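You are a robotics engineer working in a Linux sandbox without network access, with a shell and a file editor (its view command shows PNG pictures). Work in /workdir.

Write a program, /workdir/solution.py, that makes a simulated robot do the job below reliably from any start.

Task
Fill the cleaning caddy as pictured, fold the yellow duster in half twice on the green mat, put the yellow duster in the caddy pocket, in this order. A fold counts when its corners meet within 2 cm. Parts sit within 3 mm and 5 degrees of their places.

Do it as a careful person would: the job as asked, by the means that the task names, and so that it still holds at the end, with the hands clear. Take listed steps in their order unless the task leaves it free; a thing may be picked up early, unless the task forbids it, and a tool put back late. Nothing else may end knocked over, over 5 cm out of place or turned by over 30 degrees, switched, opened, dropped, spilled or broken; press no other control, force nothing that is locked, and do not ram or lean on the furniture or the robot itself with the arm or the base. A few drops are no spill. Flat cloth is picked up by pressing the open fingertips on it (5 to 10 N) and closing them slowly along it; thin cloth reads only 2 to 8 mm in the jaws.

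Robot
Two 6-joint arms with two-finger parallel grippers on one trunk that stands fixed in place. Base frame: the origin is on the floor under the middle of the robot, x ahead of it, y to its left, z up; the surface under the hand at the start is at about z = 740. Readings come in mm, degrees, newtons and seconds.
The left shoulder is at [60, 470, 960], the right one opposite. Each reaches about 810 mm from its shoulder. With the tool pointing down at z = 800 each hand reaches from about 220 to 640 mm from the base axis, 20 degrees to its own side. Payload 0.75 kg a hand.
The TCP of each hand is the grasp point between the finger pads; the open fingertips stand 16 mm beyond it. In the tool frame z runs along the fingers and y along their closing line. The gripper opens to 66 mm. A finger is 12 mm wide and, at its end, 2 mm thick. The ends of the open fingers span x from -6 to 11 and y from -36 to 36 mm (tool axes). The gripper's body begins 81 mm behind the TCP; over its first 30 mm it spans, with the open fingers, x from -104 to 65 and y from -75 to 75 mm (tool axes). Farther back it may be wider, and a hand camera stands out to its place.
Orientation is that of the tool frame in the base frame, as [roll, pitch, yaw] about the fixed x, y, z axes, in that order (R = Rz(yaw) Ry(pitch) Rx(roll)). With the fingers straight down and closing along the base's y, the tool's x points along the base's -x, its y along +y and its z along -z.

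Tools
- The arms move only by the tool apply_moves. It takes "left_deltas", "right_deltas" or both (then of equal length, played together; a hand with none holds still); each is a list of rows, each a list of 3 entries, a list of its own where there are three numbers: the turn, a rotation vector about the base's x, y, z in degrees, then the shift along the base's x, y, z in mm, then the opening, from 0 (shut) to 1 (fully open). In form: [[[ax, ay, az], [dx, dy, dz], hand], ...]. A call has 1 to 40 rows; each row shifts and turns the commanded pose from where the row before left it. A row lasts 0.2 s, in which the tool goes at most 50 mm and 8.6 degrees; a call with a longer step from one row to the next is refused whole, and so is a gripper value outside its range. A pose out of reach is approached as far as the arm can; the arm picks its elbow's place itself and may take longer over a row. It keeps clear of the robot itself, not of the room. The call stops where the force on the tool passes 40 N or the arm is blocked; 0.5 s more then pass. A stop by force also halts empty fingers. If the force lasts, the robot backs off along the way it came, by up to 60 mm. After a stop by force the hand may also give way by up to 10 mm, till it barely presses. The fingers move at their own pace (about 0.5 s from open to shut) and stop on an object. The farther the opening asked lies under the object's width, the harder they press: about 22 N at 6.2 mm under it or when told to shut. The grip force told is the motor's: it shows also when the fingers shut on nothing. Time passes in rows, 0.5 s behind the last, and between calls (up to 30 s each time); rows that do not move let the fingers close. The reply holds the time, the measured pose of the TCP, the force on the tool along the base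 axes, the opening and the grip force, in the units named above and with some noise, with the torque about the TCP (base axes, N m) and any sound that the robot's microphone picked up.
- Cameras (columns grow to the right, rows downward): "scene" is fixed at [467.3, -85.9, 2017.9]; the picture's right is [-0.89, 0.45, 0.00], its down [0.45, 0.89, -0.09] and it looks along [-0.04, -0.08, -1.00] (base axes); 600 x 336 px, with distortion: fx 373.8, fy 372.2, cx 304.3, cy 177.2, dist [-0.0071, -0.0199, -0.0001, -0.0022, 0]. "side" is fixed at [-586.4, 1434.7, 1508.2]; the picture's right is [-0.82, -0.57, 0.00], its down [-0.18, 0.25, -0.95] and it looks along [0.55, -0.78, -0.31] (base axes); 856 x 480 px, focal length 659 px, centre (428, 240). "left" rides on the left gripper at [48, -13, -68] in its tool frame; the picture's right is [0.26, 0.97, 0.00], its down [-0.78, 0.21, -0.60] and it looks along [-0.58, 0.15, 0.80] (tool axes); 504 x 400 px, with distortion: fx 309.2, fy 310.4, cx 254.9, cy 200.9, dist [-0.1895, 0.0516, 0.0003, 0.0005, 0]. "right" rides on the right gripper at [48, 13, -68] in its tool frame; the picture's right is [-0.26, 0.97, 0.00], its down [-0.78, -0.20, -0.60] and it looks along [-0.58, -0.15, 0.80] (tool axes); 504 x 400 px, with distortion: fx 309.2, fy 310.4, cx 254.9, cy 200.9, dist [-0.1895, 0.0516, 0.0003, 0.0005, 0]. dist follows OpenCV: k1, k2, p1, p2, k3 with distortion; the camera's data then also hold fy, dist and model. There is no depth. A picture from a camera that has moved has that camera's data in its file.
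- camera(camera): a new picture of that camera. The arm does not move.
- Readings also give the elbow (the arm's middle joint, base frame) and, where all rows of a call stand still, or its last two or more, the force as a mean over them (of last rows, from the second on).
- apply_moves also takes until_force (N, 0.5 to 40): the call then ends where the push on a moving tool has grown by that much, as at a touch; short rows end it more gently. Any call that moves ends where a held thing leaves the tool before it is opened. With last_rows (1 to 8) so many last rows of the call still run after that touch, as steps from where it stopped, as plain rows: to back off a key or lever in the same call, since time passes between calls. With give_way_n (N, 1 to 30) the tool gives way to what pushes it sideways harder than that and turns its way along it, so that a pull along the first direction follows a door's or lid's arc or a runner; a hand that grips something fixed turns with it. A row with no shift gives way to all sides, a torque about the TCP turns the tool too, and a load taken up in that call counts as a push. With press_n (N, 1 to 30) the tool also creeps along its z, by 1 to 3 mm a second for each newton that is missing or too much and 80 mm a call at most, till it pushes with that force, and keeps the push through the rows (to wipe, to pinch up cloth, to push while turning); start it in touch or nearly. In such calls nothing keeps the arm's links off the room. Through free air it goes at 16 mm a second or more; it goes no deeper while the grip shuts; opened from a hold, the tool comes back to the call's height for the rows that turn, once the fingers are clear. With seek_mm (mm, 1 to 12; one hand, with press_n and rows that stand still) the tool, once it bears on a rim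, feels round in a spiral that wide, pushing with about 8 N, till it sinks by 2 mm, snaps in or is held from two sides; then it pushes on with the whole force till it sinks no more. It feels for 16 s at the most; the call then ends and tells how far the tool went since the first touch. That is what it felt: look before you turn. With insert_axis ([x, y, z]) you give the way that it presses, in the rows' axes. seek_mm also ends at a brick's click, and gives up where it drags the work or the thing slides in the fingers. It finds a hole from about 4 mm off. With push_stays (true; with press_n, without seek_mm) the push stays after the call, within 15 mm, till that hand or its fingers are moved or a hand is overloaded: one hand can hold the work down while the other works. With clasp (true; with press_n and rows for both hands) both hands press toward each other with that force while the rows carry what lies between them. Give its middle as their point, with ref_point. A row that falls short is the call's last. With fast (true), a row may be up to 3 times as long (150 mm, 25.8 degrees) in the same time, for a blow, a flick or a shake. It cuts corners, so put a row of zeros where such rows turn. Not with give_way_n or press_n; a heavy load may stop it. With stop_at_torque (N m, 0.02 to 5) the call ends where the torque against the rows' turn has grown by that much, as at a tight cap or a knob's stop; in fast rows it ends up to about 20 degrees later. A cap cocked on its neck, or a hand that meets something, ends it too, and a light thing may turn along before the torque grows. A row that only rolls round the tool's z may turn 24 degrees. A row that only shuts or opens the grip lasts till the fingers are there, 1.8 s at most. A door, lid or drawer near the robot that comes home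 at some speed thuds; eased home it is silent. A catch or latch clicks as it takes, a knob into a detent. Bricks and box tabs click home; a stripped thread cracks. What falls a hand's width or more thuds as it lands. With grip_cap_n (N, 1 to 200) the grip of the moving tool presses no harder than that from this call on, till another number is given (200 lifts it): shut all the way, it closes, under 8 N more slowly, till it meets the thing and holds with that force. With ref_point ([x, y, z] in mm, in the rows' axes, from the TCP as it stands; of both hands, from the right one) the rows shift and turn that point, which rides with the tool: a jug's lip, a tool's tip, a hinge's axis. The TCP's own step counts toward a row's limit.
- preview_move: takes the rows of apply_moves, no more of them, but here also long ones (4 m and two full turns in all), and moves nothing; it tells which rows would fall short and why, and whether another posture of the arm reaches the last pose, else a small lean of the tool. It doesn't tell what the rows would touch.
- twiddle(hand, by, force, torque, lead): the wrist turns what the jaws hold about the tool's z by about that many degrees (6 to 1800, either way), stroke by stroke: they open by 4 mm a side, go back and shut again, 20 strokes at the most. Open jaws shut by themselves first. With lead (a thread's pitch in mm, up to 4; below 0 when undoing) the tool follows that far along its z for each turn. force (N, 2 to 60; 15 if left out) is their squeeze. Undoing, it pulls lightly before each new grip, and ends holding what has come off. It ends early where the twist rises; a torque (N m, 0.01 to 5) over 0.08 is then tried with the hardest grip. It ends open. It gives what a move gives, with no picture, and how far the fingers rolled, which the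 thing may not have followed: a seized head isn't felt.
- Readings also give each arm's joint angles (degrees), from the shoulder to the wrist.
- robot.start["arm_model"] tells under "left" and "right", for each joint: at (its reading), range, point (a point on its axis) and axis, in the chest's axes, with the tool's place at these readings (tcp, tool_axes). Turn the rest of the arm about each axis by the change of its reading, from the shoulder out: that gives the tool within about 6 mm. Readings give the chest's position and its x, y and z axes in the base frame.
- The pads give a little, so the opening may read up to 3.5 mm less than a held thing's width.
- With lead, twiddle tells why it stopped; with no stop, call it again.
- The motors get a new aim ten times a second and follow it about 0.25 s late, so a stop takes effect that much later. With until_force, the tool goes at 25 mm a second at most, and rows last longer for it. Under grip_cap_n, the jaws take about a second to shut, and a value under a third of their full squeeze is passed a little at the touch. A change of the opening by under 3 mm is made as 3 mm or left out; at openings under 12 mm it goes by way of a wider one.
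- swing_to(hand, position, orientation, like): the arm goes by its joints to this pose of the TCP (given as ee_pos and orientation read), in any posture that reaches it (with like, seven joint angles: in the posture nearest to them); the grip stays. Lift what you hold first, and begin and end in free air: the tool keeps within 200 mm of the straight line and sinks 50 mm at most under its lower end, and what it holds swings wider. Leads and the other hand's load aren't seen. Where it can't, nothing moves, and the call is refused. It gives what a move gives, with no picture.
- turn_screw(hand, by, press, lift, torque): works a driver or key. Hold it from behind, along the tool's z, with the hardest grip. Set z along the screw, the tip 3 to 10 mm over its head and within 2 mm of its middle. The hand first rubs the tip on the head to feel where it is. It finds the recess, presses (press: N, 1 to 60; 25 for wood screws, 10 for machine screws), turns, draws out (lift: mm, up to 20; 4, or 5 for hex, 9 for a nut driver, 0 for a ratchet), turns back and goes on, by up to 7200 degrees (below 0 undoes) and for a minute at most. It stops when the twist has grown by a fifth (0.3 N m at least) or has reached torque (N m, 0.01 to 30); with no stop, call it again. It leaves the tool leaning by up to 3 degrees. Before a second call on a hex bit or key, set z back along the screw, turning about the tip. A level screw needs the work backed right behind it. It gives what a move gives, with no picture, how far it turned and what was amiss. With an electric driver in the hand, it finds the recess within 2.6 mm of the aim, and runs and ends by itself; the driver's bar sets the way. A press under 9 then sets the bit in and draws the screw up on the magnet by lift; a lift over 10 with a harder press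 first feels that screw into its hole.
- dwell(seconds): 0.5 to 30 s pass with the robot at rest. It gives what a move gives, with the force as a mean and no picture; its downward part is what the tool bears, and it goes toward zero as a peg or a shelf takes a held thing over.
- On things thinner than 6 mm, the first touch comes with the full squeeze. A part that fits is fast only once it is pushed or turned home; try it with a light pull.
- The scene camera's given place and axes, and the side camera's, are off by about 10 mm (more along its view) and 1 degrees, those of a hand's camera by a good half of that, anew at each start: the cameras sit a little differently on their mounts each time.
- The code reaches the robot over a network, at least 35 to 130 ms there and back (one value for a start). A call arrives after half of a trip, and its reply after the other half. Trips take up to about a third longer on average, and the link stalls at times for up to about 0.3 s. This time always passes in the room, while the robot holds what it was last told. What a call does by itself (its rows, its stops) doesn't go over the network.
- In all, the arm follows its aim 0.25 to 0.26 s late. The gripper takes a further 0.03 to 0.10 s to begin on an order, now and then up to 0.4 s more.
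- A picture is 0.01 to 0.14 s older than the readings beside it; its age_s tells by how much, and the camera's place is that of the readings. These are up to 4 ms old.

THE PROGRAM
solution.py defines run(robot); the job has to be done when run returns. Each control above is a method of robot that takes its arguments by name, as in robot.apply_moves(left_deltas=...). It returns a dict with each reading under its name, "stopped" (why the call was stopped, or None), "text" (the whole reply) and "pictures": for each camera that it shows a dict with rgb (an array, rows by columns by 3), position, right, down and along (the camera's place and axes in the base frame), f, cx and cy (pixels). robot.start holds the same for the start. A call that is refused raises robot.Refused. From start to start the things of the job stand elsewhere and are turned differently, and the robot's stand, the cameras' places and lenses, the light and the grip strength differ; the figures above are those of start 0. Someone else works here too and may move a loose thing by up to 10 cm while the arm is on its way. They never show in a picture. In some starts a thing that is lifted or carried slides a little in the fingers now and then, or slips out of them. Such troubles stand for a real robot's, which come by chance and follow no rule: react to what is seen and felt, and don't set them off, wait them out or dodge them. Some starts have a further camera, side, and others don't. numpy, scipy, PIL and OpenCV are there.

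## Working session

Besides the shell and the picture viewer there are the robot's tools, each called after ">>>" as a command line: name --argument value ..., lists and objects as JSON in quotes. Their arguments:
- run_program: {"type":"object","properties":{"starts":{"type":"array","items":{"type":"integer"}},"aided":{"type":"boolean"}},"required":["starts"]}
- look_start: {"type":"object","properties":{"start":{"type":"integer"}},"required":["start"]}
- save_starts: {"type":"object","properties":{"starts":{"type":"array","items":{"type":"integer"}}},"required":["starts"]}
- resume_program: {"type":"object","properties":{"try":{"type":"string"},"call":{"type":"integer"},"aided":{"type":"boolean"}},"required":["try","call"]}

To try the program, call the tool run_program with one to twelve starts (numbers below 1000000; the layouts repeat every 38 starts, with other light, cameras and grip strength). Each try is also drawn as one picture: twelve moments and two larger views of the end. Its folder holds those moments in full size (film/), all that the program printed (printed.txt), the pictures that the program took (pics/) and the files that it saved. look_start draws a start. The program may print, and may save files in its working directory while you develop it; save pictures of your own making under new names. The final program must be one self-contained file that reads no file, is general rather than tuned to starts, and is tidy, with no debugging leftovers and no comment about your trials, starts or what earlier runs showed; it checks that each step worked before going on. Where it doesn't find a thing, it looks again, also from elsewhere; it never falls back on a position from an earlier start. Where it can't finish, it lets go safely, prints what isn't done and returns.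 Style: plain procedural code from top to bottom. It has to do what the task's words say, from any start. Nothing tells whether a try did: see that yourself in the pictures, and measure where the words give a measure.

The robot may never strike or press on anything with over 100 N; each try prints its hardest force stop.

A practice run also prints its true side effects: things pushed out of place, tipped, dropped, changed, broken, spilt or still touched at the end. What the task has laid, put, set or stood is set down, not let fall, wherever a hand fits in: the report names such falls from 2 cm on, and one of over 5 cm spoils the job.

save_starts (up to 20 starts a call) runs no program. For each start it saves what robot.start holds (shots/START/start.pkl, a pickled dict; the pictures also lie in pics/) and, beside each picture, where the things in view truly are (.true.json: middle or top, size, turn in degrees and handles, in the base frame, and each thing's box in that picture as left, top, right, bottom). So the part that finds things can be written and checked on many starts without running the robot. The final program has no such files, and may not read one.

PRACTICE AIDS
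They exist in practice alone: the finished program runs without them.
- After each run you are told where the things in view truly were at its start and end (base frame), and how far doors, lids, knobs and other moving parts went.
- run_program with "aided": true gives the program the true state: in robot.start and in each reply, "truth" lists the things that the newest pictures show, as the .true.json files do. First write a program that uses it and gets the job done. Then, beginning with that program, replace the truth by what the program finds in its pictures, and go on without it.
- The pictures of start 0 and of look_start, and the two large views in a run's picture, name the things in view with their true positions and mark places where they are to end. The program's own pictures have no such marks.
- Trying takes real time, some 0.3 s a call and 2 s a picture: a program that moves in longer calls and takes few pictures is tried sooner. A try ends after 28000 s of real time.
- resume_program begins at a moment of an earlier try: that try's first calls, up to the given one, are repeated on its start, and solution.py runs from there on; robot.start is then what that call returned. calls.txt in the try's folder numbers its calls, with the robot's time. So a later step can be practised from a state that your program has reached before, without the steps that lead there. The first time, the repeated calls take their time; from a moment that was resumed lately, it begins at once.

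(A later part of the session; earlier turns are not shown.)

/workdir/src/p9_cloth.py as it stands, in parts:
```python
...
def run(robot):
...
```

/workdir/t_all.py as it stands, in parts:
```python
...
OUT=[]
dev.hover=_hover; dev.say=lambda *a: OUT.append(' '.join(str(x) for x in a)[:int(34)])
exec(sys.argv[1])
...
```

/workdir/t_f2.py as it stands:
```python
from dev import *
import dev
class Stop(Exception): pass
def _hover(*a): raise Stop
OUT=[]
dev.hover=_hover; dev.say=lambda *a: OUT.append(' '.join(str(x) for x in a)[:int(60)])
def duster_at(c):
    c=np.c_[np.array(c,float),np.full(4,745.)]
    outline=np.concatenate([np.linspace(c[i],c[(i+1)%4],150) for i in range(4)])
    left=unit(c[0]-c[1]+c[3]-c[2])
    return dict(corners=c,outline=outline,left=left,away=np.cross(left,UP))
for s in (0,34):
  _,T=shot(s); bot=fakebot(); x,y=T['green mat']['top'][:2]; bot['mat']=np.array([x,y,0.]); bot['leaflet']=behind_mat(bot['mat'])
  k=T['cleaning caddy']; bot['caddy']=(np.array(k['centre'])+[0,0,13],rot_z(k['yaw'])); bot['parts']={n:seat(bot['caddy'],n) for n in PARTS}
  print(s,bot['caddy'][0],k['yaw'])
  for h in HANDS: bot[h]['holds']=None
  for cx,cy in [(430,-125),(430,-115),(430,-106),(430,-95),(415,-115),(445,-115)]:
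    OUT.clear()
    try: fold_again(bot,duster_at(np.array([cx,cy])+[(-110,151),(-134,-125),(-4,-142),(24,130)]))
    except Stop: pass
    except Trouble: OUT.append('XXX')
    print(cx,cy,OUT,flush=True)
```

```bash
cd /workdir; sed -i 's/\bhover(bot, plan/poise(bot, plan/' src/p9_cloth.py; sed -i 's/dev.hover=/dev.poise=/' t_all.py t_f2.py; grep -n 'poise\|hover' src/p*.py; cat > build.sh <<'EOF'
#!/bin/bash
# build.sh eN.py : experiment build;  build.sh : final build
cd /workdir
if [ -n "$1" ]; then cat src/p*.py src/x_log.py "$@" > solution.py; else cat src/p*.py | grep -v '# DEV$' > solution.py; fi
python3 -m py_compile solution.py && wc -l solution.py
EOF
./build.sh e0.py; ps aux | grep t_all | head; ls -la /tmp/all.txt; cat t_all.py; cat src/x_log.py; nproc
```

```text
src/p8_handle.py:195:def hover(bot, hand, where, height):
src/p8_handle.py:213:    views = [carry_over(bot, hand, where), hover(bot, hand, where, 18)]
src/p8_handle.py:298:        views.append(hover(bot, 'right', seat(bot['caddy'], name), HOLE_DEPTH + 13))
src/p9_cloth.py:143:def poise(bot, plan, gap):
src/p9_cloth.py:236:    poise(bot, plan, PINCH_GAP)
src/p9_cloth.py:248:    poise(bot, plan, PINCH_GAP)
src/p9_cloth.py:298:    poise(bot, plan, EDGE_GAP)
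2225 solution.py
agent    29932  0.0  0.0   4320  2604 ?        S    15:14   0:00 grep t_all
-rw-r--r-- 1 agent agent 0 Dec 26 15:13 /tmp/all.txt
from dev import *
import dev, time
from multiprocessing import Pool
class Stop(Exception): pass
def _hover(*a): raise Stop
OUT=[]
dev.poise=_hover; dev.say=lambda *a: OUT.append(' '.join(str(x) for x in a)[:int(34)])
exec(sys.argv[1])
def duster_at(c):
    c=np.c_[np.array(c,float),np.full(4,745.)]
    outline=np.concatenate([np.linspace(c[i],c[(i+1)%4],150) for i in range(4)])
    left=unit(c[0]-c[1]+c[3]-c[2])
    return dict(corners=c,outline=outline,left=left,away=np.cross(left,UP))
def one(s):
    _,T=shot(s); bot=fakebot(); x,y=T['green mat']['top'][:2]; bot['mat']=np.array([x,y,0.]); bot['leaflet']=behind_mat(bot['mat'])
    k=T['cleaning caddy']; bot['caddy']=(np.array(k['centre'])+[0,0,13],rot_z(k['yaw'])); bot['parts']={n:seat(bot['caddy'],n) for n in PARTS}
    for h in HANDS: bot[h]['holds']=None
    OUT.clear(); c1=np.array([max(430,x-40),max(-106,np.clip(-80,y-45,y+29))]); c2=np.array([max(410,x-25),np.clip(-100,y-65,y+110)])
    D=[np.array(T['yellow duster']['own_corners'])[:,:2], c1+[(-110,151),(-134,-125),(-4,-142),(24,130)], c2+np.array([(-126,54),(-129,-81),(2,-71),(9,56)])@rot_z(20)[:2,:2].T]
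    for f,c in zip((fold_once,fold_again,put_in_pocket),D):
        if f.__name__ not in DO: continue
        t=time.time()
        try: f(bot,duster_at(c))
        except Stop: pass
        except Trouble as e: OUT.append('XXXXXXXX')
    return f'{s} {x:.0f} {y:.0f} '+' | '.join(OUT)
DO=sys.argv[2]
with Pool(8) as p: print('\n'.join(p.map(one,range(38))))


# ---- development harness (not part of the final program)
import pickle, traceback, time
LOG = []
TRUTH = {}
LIMIT = [1700]
np.set_printoptions(precision=1, suppress=True, linewidth=200)


class Spy:
    def __init__(self, robot):
        self.robot, self.start, self.Refused, self.clock, self.n = robot, robot.start, robot.Refused, 0, 0
        TRUTH.update({t['name']: t for t in robot.start.get('truth', [])})

    def __getattr__(self, name):
        def call(**kw):
            if self.clock > LIMIT[0]:
                raise SystemError('time cap')
            r = getattr(self.robot, name)(**kw)
            self.n += 1
            for t in r.get('truth', []):
                o = TRUTH.get(t['name'])
                if o and 'centre' in t and t['name'] in (*PARTS, 'cleaning caddy', 'yellow duster') and BOT and t['name'] not in TAG[0]:
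                    if norm(np.subtract(t['centre'], o['centre'])) > 4:
                        say('!! MOVED', t['name'], o['centre'], t['centre'], t.get('tilt'), 'during', name, TAG[0])
            TRUTH.update({t['name']: t for t in r.get('truth', [])})
            self.clock = r.get('clock', self.clock)
            e = dict(call=name, n=self.n, kw=kw, reply={k: v for k, v in r.items() if k != 'text'}, clock=self.clock, tag=TAG[0])
            if BOT:
                e['bot'] = {h: {k: np.copy(v) for k, v in BOT[0][h].items() if k in ('aim', 'errors', 'gap', 'lead')} for h in HANDS}
                e['mat'] = BOT[0].get('mat')
                e['state'] = pickle.dumps({k: v for k, v in BOT[0].items() if k not in ('robot', 'ground')})
            LOG.append(e)
            return r
        return call


TAG, BOT, OFFSET = [''], [], [0]
import os
START = int(os.getcwd().split('start')[-1].split('_')[0]) if 'start' in os.getcwd() else -1


def say(*a):
    with open('say.txt', 'a') as f:
        print('[%d %.0fs]' % (BOT[0]['robot'].n, BOT[0]['robot'].clock), *a, file=f)


real_run = run


def run(robot):
    try:
        if 'experiment' in globals():
            BOT.append(wake(Spy(robot)))
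            experiment(BOT[0])
        else:
            real_run(Spy(robot))
    except Exception:
        say(traceback.format_exc())
        print(traceback.format_exc()[-100:])
    finally:
        pickle.dump({k: v for k, v in BOT[0].items() if k != 'robot'}, open('bot.pkl', 'wb'))
        pickle.dump(LOG, open('log.pkl', 'wb'))


def truth_off(bot, name, p):
    if name not in TRUTH or 'green mat' not in TRUTH:
        return ''
    c = at_height(bot['mat'], 0) + rot_z(bot['mat'][2]) @ (np.array(TRUTH[name]['centre'], float) - at_height(TRUTH['green mat']['top'], 0))
    return 'TRUTH %s tilt %s' % (np.round((p - c)[:2], 1), TRUTH[name].get('tilt'))


def truth_of(name):
    t = TRUTH.get(name)
    return t and (t['centre'], t.get('tilt'), 'caddy', TRUTH['cleaning caddy']['centre'])


def load_state(bot, run, call):
    entry = [e for e in pickle.load(open(f'/workdir/runs/{run}/log.pkl', 'rb')) if e['n'] == call][0]
    old = pickle.load(open(f'/workdir/runs/{run}/bot.pkl', 'rb'))
    bot.update(pickle.loads(entry['state']))
    if 'ground' in old:
        bot['ground'] = old['ground']
    note_readings(bot, bot['robot'].start)
    bot['robot'].n = call


def cal_point(bot, c):
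    return at_height(bot['mat'], 0) + rot_z(bot['mat'][2]) @ (np.array(c, float) - at_height(TRUTH['green mat']['top'], 0))


def true_corners(bot):
    return np.array([cal_point(bot, c) for c in TRUTH['yellow duster']['own_corners']])


def quick_bearings(bot):
    """calibration (cached by start number); parts and caddy from the truth"""
    import glob
    bot.update({'leaflet': behind_mat(np.array([400., 0, 0])), 'parts': {}, 'filled': [], 'last seen': {}})
    park(bot, HANDS, unexplored(bot))
    scene = look(bot, 'scene')
    old = [pickle.load(open(f, 'rb')) for f in sorted(glob.glob(f'/workdir/runs/*_start{START}/bot.pkl')) if f.split('/')[3] >= '015']
    old = [o for o in old if 'ground' in o]
    if old:
        for k in ('mat', 'gains', 'scene', 'leaflet', 'ground'):
            bot[k] = old[0][k]
        for h in HANDS:
            bot[h]['errors'] = old[0][h]['errors']
    else:
        bot['mat'] = find_mat([scene])
        bot['leaflet'], views = behind_mat(bot['mat']), []
        TAG[0] = 'mat'
        for hand in HANDS:
            target = at_height(bot['mat'], MAT_TOP) + [-30, -SENSE[hand] * 50, 0]
            for p, R in most_varied(hand, viewpoints(hand, target, (300, 460), unexplored(bot), .75), 10):
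                views.append(look_from(bot, hand, p, R, unexplored(bot)))
            park(bot, [hand], unexplored(bot))
        balance_colours(bot, views + [scene])
        calibrate(bot, views, bot['mat'])
        align_scene_camera(bot, scene)
        find_ground(bot, scene)
        bot['leaflet'] = fit_leaflet(views + [scene], fit_leaflet([scene], behind_mat(bot['mat'])))
    k = TRUTH['cleaning caddy']
    bot['caddy'] = (cal_point(bot, k['centre']) + [0, 0, 13], rot_z(k['yaw'] + bot['mat'][2]))
    bot['parts'] = {n: (at_height(cal_point(bot, TRUTH[n]['centre']), TRUTH[n]['foot_top_z'][0]), rot_z(TRUTH[n]['yaw'] * ('size' in PARTS[n])))
                    for n in PARTS if n in TRUTH}


def tip_of(bot, hand):
    p, R = pose(bot, hand)
    return p + R @ fingertip(R)


def tell(bot, what):
    C = true_corners(bot)
    f = lambda a: '(' + ' '.join('%.0f' % x for x in a) + ')'
    say(what, *[f(c) for c in C], 'top %.0f open %.2f' % (TRUTH['yellow duster']['top_z'], TRUTH['yellow duster']['lies_open']),
        *[h[0] + f(tip_of(bot, h)) + ' g%.1f F%.0f' % (bot[h]['gap'], bot[h]['force'][2]) for h in HANDS if tip_of(bot, h)[2] < 950])


def corner_report(bot):
    if 'yellow duster' not in TRUTH or 'green mat' not in TRUTH:
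        return ''
    T = true_corners(bot)
    out = unit(at_height(T.mean(0) - cal_point(bot, TRUTH['yellow duster']['centre']), 0))
    D = (T[[3, 2, 1]] - T[0]) @ rot_z(heading(out) + 45)
    worst = max(norm(a - b) for a in T for b in T)
    pairs = 'pairs %.0f %.0f' % (norm(T[0] - T[3]), norm(T[1] - T[2]))
    return pairs if worst > 200 else '%s %s z%.0f max %.0f' % (D[:, 0].round().astype(int), -D[:, 1].round().astype(int), T[:, 2].max(), worst)


def fold_report(bot):
    if not TRUTH:
        return ''
    T = true_corners(bot)
    F = rot_z(heading(T[0] - T[1]) - 90)
    return '%s %s' % (((T[3] - T[0]) @ F)[:2].round().astype(int), ((T[2] - T[1]) @ F)[:2].round().astype(int))
2
```

```bash
cd /workdir; cat src/p8_handle.py
```

```text
# ---------------------------------------------------------------- handling the parts

# Stages on the way into a hole: the share of the lean that is left and the low edge's offset, both along
# the foot's x and y, and that edge's height over the rim.
ROUND_ENTRY = [((0, 1), (0, -3), 6), ((0, 1), (0, -3), -7), ((0, 1), (0, 1.5), -9), ((0, .4), (0, .5), -11), ((0, 0), (0, 0), -13)]
BOX_ENTRY = [((1, 1), (-4.5, -4), 6), ((1, 1), (-4.5, -4), -7), ((1, 1), (-3, 1), -8.5), ((1, .4), (-1, .5), -10),
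             ((1, 0), (2, 0), -11), ((.3, 0), (2, 0), -12), ((0, 0), (0, 0), -13)]


def above(bot, hand, tool, gap):
    """The nearest pose over this one at which the hand and its load are well clear of everything."""
    for rise in range(30, 200, 15):
        higher = raised(hand, *tool, tool[0][2] + rise)
        if clearance(hand, *higher, gap, obstacles(bot), bot[hand]['load']) > 22:
            break
    return higher


def withdraw(bot, hand):
    """Lift a hand, gently and straight up at first."""
    here = pose(bot, hand)
    first, last = raised(hand, *here, here[0][2] + 24), above(bot, hand, here, bot[hand]['gap'])
    follow(bot, {hand: line(hand, here, first, 6) + line(hand, first, last, 16) + [inverse(hand, *last)] * 2})


def note_hold(bot, hand, name, held):
    """Note a part's pose in the hand; its load includes room for the part to slide down."""
    points = held[0] + part_points(name) @ held[1].T
    bot[hand].update(holds=name, held=held, load=np.concatenate([points, points - 12 * pose(bot, hand)[1][2]]))


def note_release(bot, hand):
    bot['last seen'][bot[hand]['holds']] = pose(bot, hand)[0]
    bot[hand].update(holds=None, load=())


def is_gripping(arm):
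    return arm['gap'] > max(arm['width'] - 22, 4) and arm['squeeze'] > 2


def in_tool_frame(view):
    return {**view, 'p': view['mount'][0], 'R': view['mount'][1], 'open': np.ones_like(view['rgb'][..., 0])}


def marks_on(name, view, held):
    """A gripped part's exact pose in the hand, and the points on its edges that a picture shows, with their directions.

    A soft part is flattened between the pads.
    """
    part, view = PARTS[name], in_tool_frame(view)
    scale = np.array([1, (view['gap'] + 2) / part['width'] if 'soft' in part else 1, 1])
    points, along = part_edges(part, (view['p'] - held[0]) @ held[1] / scale)
    points, along = held[0] + points * scale @ held[1].T, unit(along * scale) @ held[1].T
    shown = ~meets_fingers(view['p'], points - view['p'], view['gap'], 0)
    points, along = points[shown], along[shown]
    change = fit_pose([view], lambda eye: (points, along), np.zeros(3), np.eye(3), np.array([.6, 1.2, .5, .6, .3, .6]), (8, 5, 3))[:2]
    points, along, held = change[0] + points @ change[1].T, along @ change[1].T, compose(change, held)
    pixels, _, good, _ = measure_edges(view, points, along, 5, ())
    points = view['p'] + unit(rays(view, pixels) @ view['R'].T) * norm(points - view['p'])[:, None]
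    return held, ((points[good] - held[0]) @ held[1], along[good] @ held[1])


def mark_hold(bot, hand):
    held, bot[hand]['marks'] = marks_on(bot[hand]['holds'], look(bot, hand), bot[hand]['held'])
    say('   marks', len(bot[hand]['marks'][0]), held[0] - bot[hand]['held'][0], turn_of(held[1] @ bot[hand]['held'][1].T))  # DEV
    note_hold(bot, hand, bot[hand]['holds'], held)


def fit_hold(marks, views, held, sunk=0.):
    """How well pictures bear out a part in the hand, from 0 to 1, and its pose there.

    It can slide between the pads and swing about them. So much of its foot is hidden.
    """
    centre, shown, best = invert(held)[0], marks[0][:, 2] > sunk - 3, (0, held)
    edges, views = (marks[0][shown] - centre, marks[1][shown]), [in_tool_frame(view) for view in views]
    guesses = [(0, 0, 4), (0, 0, 9), (0, 0, 16)] + [(slide, 0, 12) for slide in (-4, 4, -8, -13, -20, -28, -37, -47)]
    guesses += product((0, -4, 4, -8, -13, -20, -30), (-5, 5, -11, 11, -20, 20, -32, 32), [12])
    for count, (slide, swing, reach) in enumerate(guesses):
        R = rot_y(swing) @ held[1]
        reaches = [reach] + [r for r in (11, 7, 4, 3, 2) if r < reach]
        p, R, _, share = fit_pose(views, lambda eye: edges, R[:, 2] * slide, R, np.array([3, .3, 3, .3, 4, .3]), reaches)
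        foot = p - R @ centre
        best = max(best, (share - min(.006 * norm(foot - held[0]), .08), (foot, R)), key=lambda fit: fit[0])
        if best[0] > (.85 if count < 11 else .75):
            break
    return best


def check_hold(bot, hand, views, sunk=0.):
    """Update how the part sits in the hand: from all these pictures if they agree, else from the last."""
    arm = bot[hand]
    if not is_gripping(arm):
        raise Trouble(f'the {arm["holds"]} is not in the hand')
    share, held = fit_hold(arm['marks'], views[-1:], arm['held'], sunk)
    if len(views) > 1:
        joint = fit_hold(arm['marks'], views, arm['held'], sunk)
        share, held = joint if joint[0] > share - .08 else (share, held)
    say('   held', arm['holds'], 'gap %.1f' % arm['gap'], held[0] - arm['held'][0], turn_of(held[1] @ arm['held'][1].T), 'share %.2f' % share)  # DEV
    if share > .45:
        note_hold(bot, hand, arm['holds'], held)


def centred(name, held):
    """A part's pose once the pads have pushed it into the middle and squared it up with themselves."""
    p, R = held
    axis = unit(R[:, 2] * [1, 0, 1])
    across = np.array([0., 1., 0.])
    square = np.c_[np.cross(across, axis), across, axis]
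    turns = [square @ rot_z(angle) for angle in (0, 90, 180, 270)]
    R_new = max(turns, key=lambda t: np.trace(t.T @ R)) if 'size' in PARTS[name] else square
    height = -p @ R[:, 2]
    return (p + R[:, 2] * height) * [1, 0, 1] - axis * height, R_new


def look_closely(bot, hand, name, R):
    """Bring a part's pose up to date from a near picture; it may have been moved a little, or be gone."""
    old = bot['parts'][name]
    middle = middle_of(name, old)
    view = inspect(bot, hand, middle, R, 175, obstacles(bot), other_parts(bot, name))
    share, bot['parts'][name] = pin_down(bot, name, [view], old)
    if share < .7 and not seek_part(bot, name, [view], middle[:2] - 130, middle[:2] + 130,
                                    standing_turns(name) if is_standing(old) else lying_turns(name)) and share < .5:
        bot['last seen'][name] = middle
        del bot['parts'][name]
    if name not in bot['parts'] or norm(middle_of(name, bot['parts'][name]) - middle) > 25:
        raise Trouble(f'the {name} is not where it was')


def is_still_there(bot, hand, name):
    """A last glance before the fingers go down around a part."""
    old = bot['parts'][name]
    p, R, in_sight, share = fit_part(name, [look(bot, hand)], *old, other_parts(bot, name), [4, 4, 1, 1, 1, 3], (12, 8, 5, 3))
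    say('   glance', p - old[0], 'n %d share %.2f' % (in_sight, share))  # DEV
    return share > .45 and norm(p - old[0]) < 6


def pick_up(bot, hand, name, grip, tool):
    """Take a part with this grip, from about this pose of the tool."""
    TAG[0] = 'pick ' + name  # DEV
    for _ in range(2):
        look_closely(bot, hand, name, tool[1])
        tool = best_reach(hand, name, bot['parts'][name], grip['at'], grip['gap'], obstacles(bot, name))[1]
        if tool is None:
            raise Trouble(f'the {name} has to be taken in another way')
        travel(bot, hand, above(bot, hand, tool, grip['gap']), obstacles(bot), gap=grip['gap'])
        if is_still_there(bot, hand, name):
            break
    near = raised(hand, *tool, tool[0][2] + 24)
    follow(bot, {hand: line(hand, pose(bot, hand), near, 16) + line(hand, near, tool, 6)})
    say('   first', pose(bot, hand)[0] - tool[0])  # DEV
    settle(bot, hand, *tool, 3)
    say('   grip', hand, name, 'tilt %.0f' % np.degrees(np.arccos(-tool[1][2, 2])), grip['at'][0], 'off', pose(bot, hand)[0] - tool[0])  # DEV
    bot[hand]['width'] = grip['width']
    set_grip(bot, hand, grip['width'], 3)
    set_grip(bot, hand, 0, 2)
    note_hold(bot, hand, name, centred(name, compose(invert(pose(bot, hand)), bot['parts'].pop(name))))
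    if not is_gripping(bot[hand]):
        raise Trouble(f'the fingers missed the {name}')
    mark_hold(bot, hand)
    withdraw(bot, hand)


def tool_for(bot, hand, where):
    """The tool's best pose for having the held part at a pose, or None."""
    arm, end = bot[hand], (where[0] + 4 * UP, where[1])
    return best_reach(hand, arm['holds'], end, invert(arm['held']), arm['width'] + ROOM_TO_LET_GO, obstacles(bot))[1]


def aligned(bot, hand, where):
    """The tool's pose, turned as little as can be, for having the held part at a pose."""
    M = where[1].T @ pose(bot, hand)[1] @ bot[hand]['held'][1]
    angle = np.degrees(np.arctan2(M[1, 0] - M[0, 1], M[0, 0] + M[1, 1]))
    spin = rot_z(180 * np.round(angle / 180) if 'size' in PARTS[bot[hand]['holds']] else angle)
    return compose((where[0], where[1] @ spin), invert(bot[hand]['held']))


def carry_over(bot, hand, where):
    """Carry the held part to well above a pose, and see that it still sits fit to go there; gives the picture."""
    for _ in range(3):
        tool = tool_for(bot, hand, where)
        if tool is None:
            break
        travel(bot, hand, above(bot, hand, tool, bot[hand]['gap']), obstacles(bot), rest=2)
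        view = look(bot, hand)
        check_hold(bot, hand, [view])
        p, R = aligned(bot, hand, (where[0] + 4 * UP, where[1]))
        cost = strain(hand, p, R) + crowding(hand, p, R, bot[hand]['gap'] + ROOM_TO_LET_GO, obstacles(bot))
        if norm((p - tool[0])[:2]) < 12 and cost < np.inf:
            return view
    raise Trouble(f'the {bot[hand]["holds"]} cannot be put there as it is held')


def hover(bot, hand, where, height):
    """Lower the held part to some height over a pose, and take a picture there."""
    path = line(hand, pose(bot, hand), aligned(bot, hand, (where[0] + height * UP, where[1])), 10)
    follow(bot, {hand: path + path[-1:] * 2})
    return look(bot, hand)


def let_go(bot, hand, where, room):
    arm, name = bot[hand], bot[hand]['holds']
    note_release(bot, hand)
    bot['parts'][name] = where
    arm['grip'] = (arm['gap'] - 3) / FULL_OPENING
    set_grip(bot, hand, room + (arm['width'] if 'soft' in PARTS[name] else arm['gap'] + 1), 3)
    withdraw(bot, hand)


def set_down(bot, hand, where):
    TAG[0] = 'set ' + bot[hand]['holds']  # DEV
    views = [carry_over(bot, hand, where), hover(bot, hand, where, 18)]
    check_hold(bot, hand, views)
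    p, R = aligned(bot, hand, where)
    follow(bot, {hand: line(hand, pose(bot, hand), (p + 6 * UP, R), 5) + line(hand, (p + 6 * UP, R), (p - UP, R), 2)})
    say('   set', where[0], 'off', pose(bot, hand)[0] - p, bot[hand]['force'])  # DEV
    let_go(bot, hand, where, ROOM_TO_GRIP)


def way_in(bot, rim, wish):
    """Poses of the right tool that ease its part into a hole, from an upright pose at the rim.

    It comes down leaning, if it can towards a wished side, till the low edge or corner of its foot bears in the
    hole; it slides on till that meets the wall, and straightens up.
    """
    arm, best = bot['right'], (-np.inf, None)
    part, solids = PARTS[arm['holds']], other_parts(bot, arm['holds'])
    points = arm['held'][0] + part_points(arm['holds']) @ arm['held'][1].T
    slopes = np.degrees(np.arcsin(np.minimum(np.array([6., 3.7]) / part['foot'], [.19, .28])))
    sides = list(product((-1, 1), repeat=2)) if 'size' in part else [rot_z(angle)[:2, 0] for angle in range(0, 360, 30)]
    for side, steepness in product(sides, (1, .75, .55)):
        frame, signs = (rim[1], np.array(side)) if 'size' in part else (rim[1] @ rot_z(heading(side) - 90), np.array([0, 1]))
        low, poses = np.r_[signs * part['foot'], 0], []
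        for shares, ahead, up in BOX_ENTRY if 'size' in part else ROUND_ENTRY:
            pitch, roll = signs * slopes * shares * steepness
            lean = frame @ rot_y(pitch) @ turn([-roll, 0, 0])
            foot = rim[0] + frame @ (low + np.r_[signs * ahead, up]) - lean @ low
            poses.append(compose((foot, lean @ frame.T @ rim[1]), invert(arm['held'])))
        free = min(clearance('right', *tool, arm['gap'], solids, points) for tool in poses[:4])
        towards_camera = unit(frame @ low) @ poses[-1][1][:, 0]
        merit = min(free, 8) + min(joint_room('right', *poses[0]), 5) + 10 * steepness + unit(frame @ np.r_[signs, 0]) @ wish
        merit += 2 * towards_camera if 'size' in part else -abs(towards_camera)
        best = max(best, (merit, poses), key=lambda option: option[0])
    return best[1]


def enter(bot, offset):
    """Try to get the right hand's part down into its hole, aiming off by an offset; tells whether it went in."""
    arm, home = bot['right'], seat(bot['caddy'], bot['right']['holds'])
    p, R = aligned(bot, 'right', home)
    over, *below = way_in(bot, compose((p + HOLE_DEPTH * UP + offset, R), arm['held']), -2 * offset)
    move(bot, 'right', *over, 4)
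    bias = np.clip((pose(bot, 'right')[0] - over[0]) * .5, -1.5, 1.5)
    log = [pose(bot, 'right')[0] - over[0]]  # DEV
    for goal, turned in below:
        move(bot, 'right', goal - bias, turned, 2)
        log.append(np.r_[pose(bot, 'right')[0] - goal, arm['force'][2]][2:])  # DEV
        if pose(bot, 'right')[0][2] - goal[2] > 6:
            say('   STUCK', offset[:2], *log)  # DEV
            return False
    say('   IN', offset[:2], *log)  # DEV
    fingertips = np.min(finger_points(arm['gap']) @ R[2])
    move(bot, 'right', at_height((p + offset + pose(bot, 'right')[0]) / 2, max(p[2] - 2, home[0][2] + HOLE_DEPTH + 1 - fingertips)), R, 3)
    say('   down', pose(bot, 'right')[0] - p, arm['force'])  # DEV
    check_hold(bot, 'right', [look(bot, 'right')], HOLE_DEPTH + 3)
    return is_seated(compose(pose(bot, 'right'), arm['held']), home, 7)


def is_seated(where, home, within):
    norm(where[0] - home[0]) < 50 and say('   seated?', where[0] - home[0], 'tilt %.1f' % np.degrees(np.arccos(min(1, where[1][:, 2] @ home[1][:, 2]))))  # DEV
    return norm(where[0] - home[0]) < within and where[1][:, 2] @ home[1][:, 2] > np.cos(np.radians(4))


def is_in_its_hole(bot, name):
    """Look at a part's hole, if need be from two more sides."""
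    home, blockers = seat(bot['caddy'], name), other_parts(bot, name) + caddy_solids(bot['caddy'])
    target = middle_of(name, home) + 15 * UP
    for roll in (None, -50, 50):
        view = look(bot, 'right') if roll is None else inspect(
            bot, 'right', target, facing('right', target, 0, roll), 190, obstacles(bot), other_parts(bot, name))
        p, R, in_sight, share = fit_part(name, [view], *home, blockers, [2, 2, 2, 1, 1, 1], (10, 7, 4, 2))
        say('   check', name, 'n %d share %.2f' % (in_sight, share))  # DEV
        if in_sight > 20 and share > .55 and is_seated((p, R), home, 6):
            return True
    return False


def insert(bot):
    """Put the right hand's part into its hole, with new pictures for each try."""
    name = bot['right']['holds']
    TAG[0] = 'insert ' + name  # DEV
    for attempt in range(8):
        views = [carry_over(bot, 'right', seat(bot['caddy'], name))]
        if not check_caddy(bot, views[0]) and attempt % 3 == 0 or attempt == 4:
            find_caddy(bot)
            continue
        views.append(hover(bot, 'right', seat(bot['caddy'], name), HOLE_DEPTH + 13))
        check_hold(bot, 'right', views)
        check_caddy(bot, views[1])
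        if enter(bot, rot_z(137 * attempt)[:, 0] * 1.2 * (attempt > 0)):
            let_go(bot, 'right', seat(bot['caddy'], name), ROOM_TO_LET_GO)
            say('   END', name, truth_of(name))  # DEV
            if not is_in_its_hole(bot, name):
                del bot['parts'][name]
                raise Trouble(f'the {name} is not in its hole')
            return
        withdraw(bot, 'right')
    raise Trouble(f'the {name} does not go into its hole')


def advance(bot, name):
    """Take a part to its hole, or if the right hand can't do that well, to a place from which it can; tells if it is in."""
    if name not in bot['parts']:
        find_again(bot, name)
    start = bot['parts'][name]
    if is_seated(start, seat(bot['caddy'], name), 4):
        return True
    cost, grip, tool, _ = plan_carry(bot, 'right', name, start, [(0, seat(bot['caddy'], name))], {})
    hand, end = 'right', None
    for lying in (False, True):
        if cost > (1e3 if lying else 5):
            ends = meeting_places(bot, name, lying)
            for carrier in HANDS if ends else ():
                plan = plan_carry(bot, carrier, name, start, ends, {})
                if plan[0] + 1 < cost:
                    hand, (cost, grip, tool, end) = carrier, plan
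    if grip is None:
        raise DeadEnd(f'there is no way to take the {name}')
    pick_up(bot, hand, name, grip, tool)
    if end is None:
        insert(bot)
    else:
        set_down(bot, hand, end)
    return end is None


def put_aside(bot, hand):
    """Set a part down on a free place: upright if its hold allows, else lying."""
    for lying in (False, True):
        for _, where in meeting_places(bot, bot[hand]['holds'], lying):
            if tool_for(bot, hand, where):
                make_way(bot, hand, obstacles(bot))
                return set_down(bot, hand, where)
    raise Trouble(f'there is no place for the {bot[hand]["holds"]}')


def empty_hands(bot):
    """After a mishap: lift the hands clear, and set down what they still hold."""
    for hand in HANDS:
        if bot[hand]['holds'] and not is_gripping(bot[hand]):
            note_release(bot, hand)
        if bot[hand]['holds']:
            check_hold(bot, hand, [look(bot, hand)])
        else:
            set_grip(bot, hand, max(bot[hand]['gap'], bot[hand]['width']) + ROOM_TO_LET_GO)
        if clearance(hand, *pose(bot, hand), bot[hand]['gap'], obstacles(bot) + unexplored(bot), bot[hand]['load']) < 10:
            withdraw(bot, hand)
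        if bot[hand]['holds']:
            put_aside(bot, hand)
    return True


def fill_caddy(bot):
    """Get the parts into their holes; one that can't be had at its turn is tried again at the end."""
    for name in [*PARTS] * 2:
        name in bot['filled'] or say('==', name)  # DEV
        if name not in bot['filled']:
            if persist(lambda: advance(bot, name), lambda: empty_hands(bot), 9):
                bot['filled'].append(name)
            elif not persist(lambda: empty_hands(bot), lambda: None, 3):
                return
```

```bash
cd /workdir; for p in $(pgrep -f t_all.py); do renice -n 19 -p $p >/dev/null; done; grep -n "^def \|^class " src/p*.py | wc -l; python3 - <<'EOF'
import ast,builtins,sys
src=open('/workdir/solution.py').read()
t=ast.parse(src)
top=set(dir(builtins))
for n in t.body:
    if isinstance(n,(ast.FunctionDef,ast.ClassDef)): top.add(n.name)
    elif isinstance(n,(ast.Import,ast.ImportFrom)):
        for a in n.names: top.add((a.asname or a.name).split('.')[0])
    else:
        for m in ast.walk(n):
            if isinstance(m,ast.Name) and isinstance(m.ctx,ast.Store): top.add(m.id)
funcs={n.name:n for n in t.body if isinstance(n,ast.FunctionDef)}
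for f in funcs.values():
    loc=set()
    for m in ast.walk(f):
        if isinstance(m,ast.Name) and isinstance(m.ctx,ast.Store): loc.add(m.id)
        if isinstance(m,ast.arg): loc.add(m.arg)
        if isinstance(m,ast.FunctionDef) and m is not f: loc.add(m.name)
        if isinstance(m,ast.ExceptHandler) and m.name: loc.add(m.name)
        if isinstance(m,ast.Import):
            for a in m.names: loc.add(a.name)
    for m in ast.walk(f):
        if isinstance(m,ast.Name) and isinstance(m.ctx,ast.Load) and m.id not in loc and m.id not in top: print('undefined',f.name,m.id)
        if isinstance(m,ast.Call) and isinstance(m.func,ast.Name) and m.func.id in funcs:
            if m.func.id in loc: print('shadowed call',f.name,m.func.id); continue
            g=funcs[m.func.id].args
            if any(isinstance(a,ast.Starred) for a in m.args): continue
            n=len(m.args)+len(m.keywords)
            if not g.vararg and not g.kwarg and not len(g.args)-len(g.defaults)<=n<=len(g.args): print('arity',f.name,m.func.id,n)
EOF
```

```text
188
undefined run experimentbash: renice: command not found
bash: renice: command not found
bash: renice: command not found
bash: renice: command not found
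bash: renice: command not found
bash: renice: command not found
bash: renice: command not found
bash: renice: command not found
bash: renice: command not found
```

```bash
cd /workdir; python3 - <<'EOF'
import os,subprocess
for p in subprocess.run(['pgrep','-f','t_all.py'],capture_output=True,text=True).stdout.split():
    try: os.setpriority(os.PRIO_PROCESS,int(p),19)
    except Exception as e: print(e)
EOF
```

```text
(no output)
```

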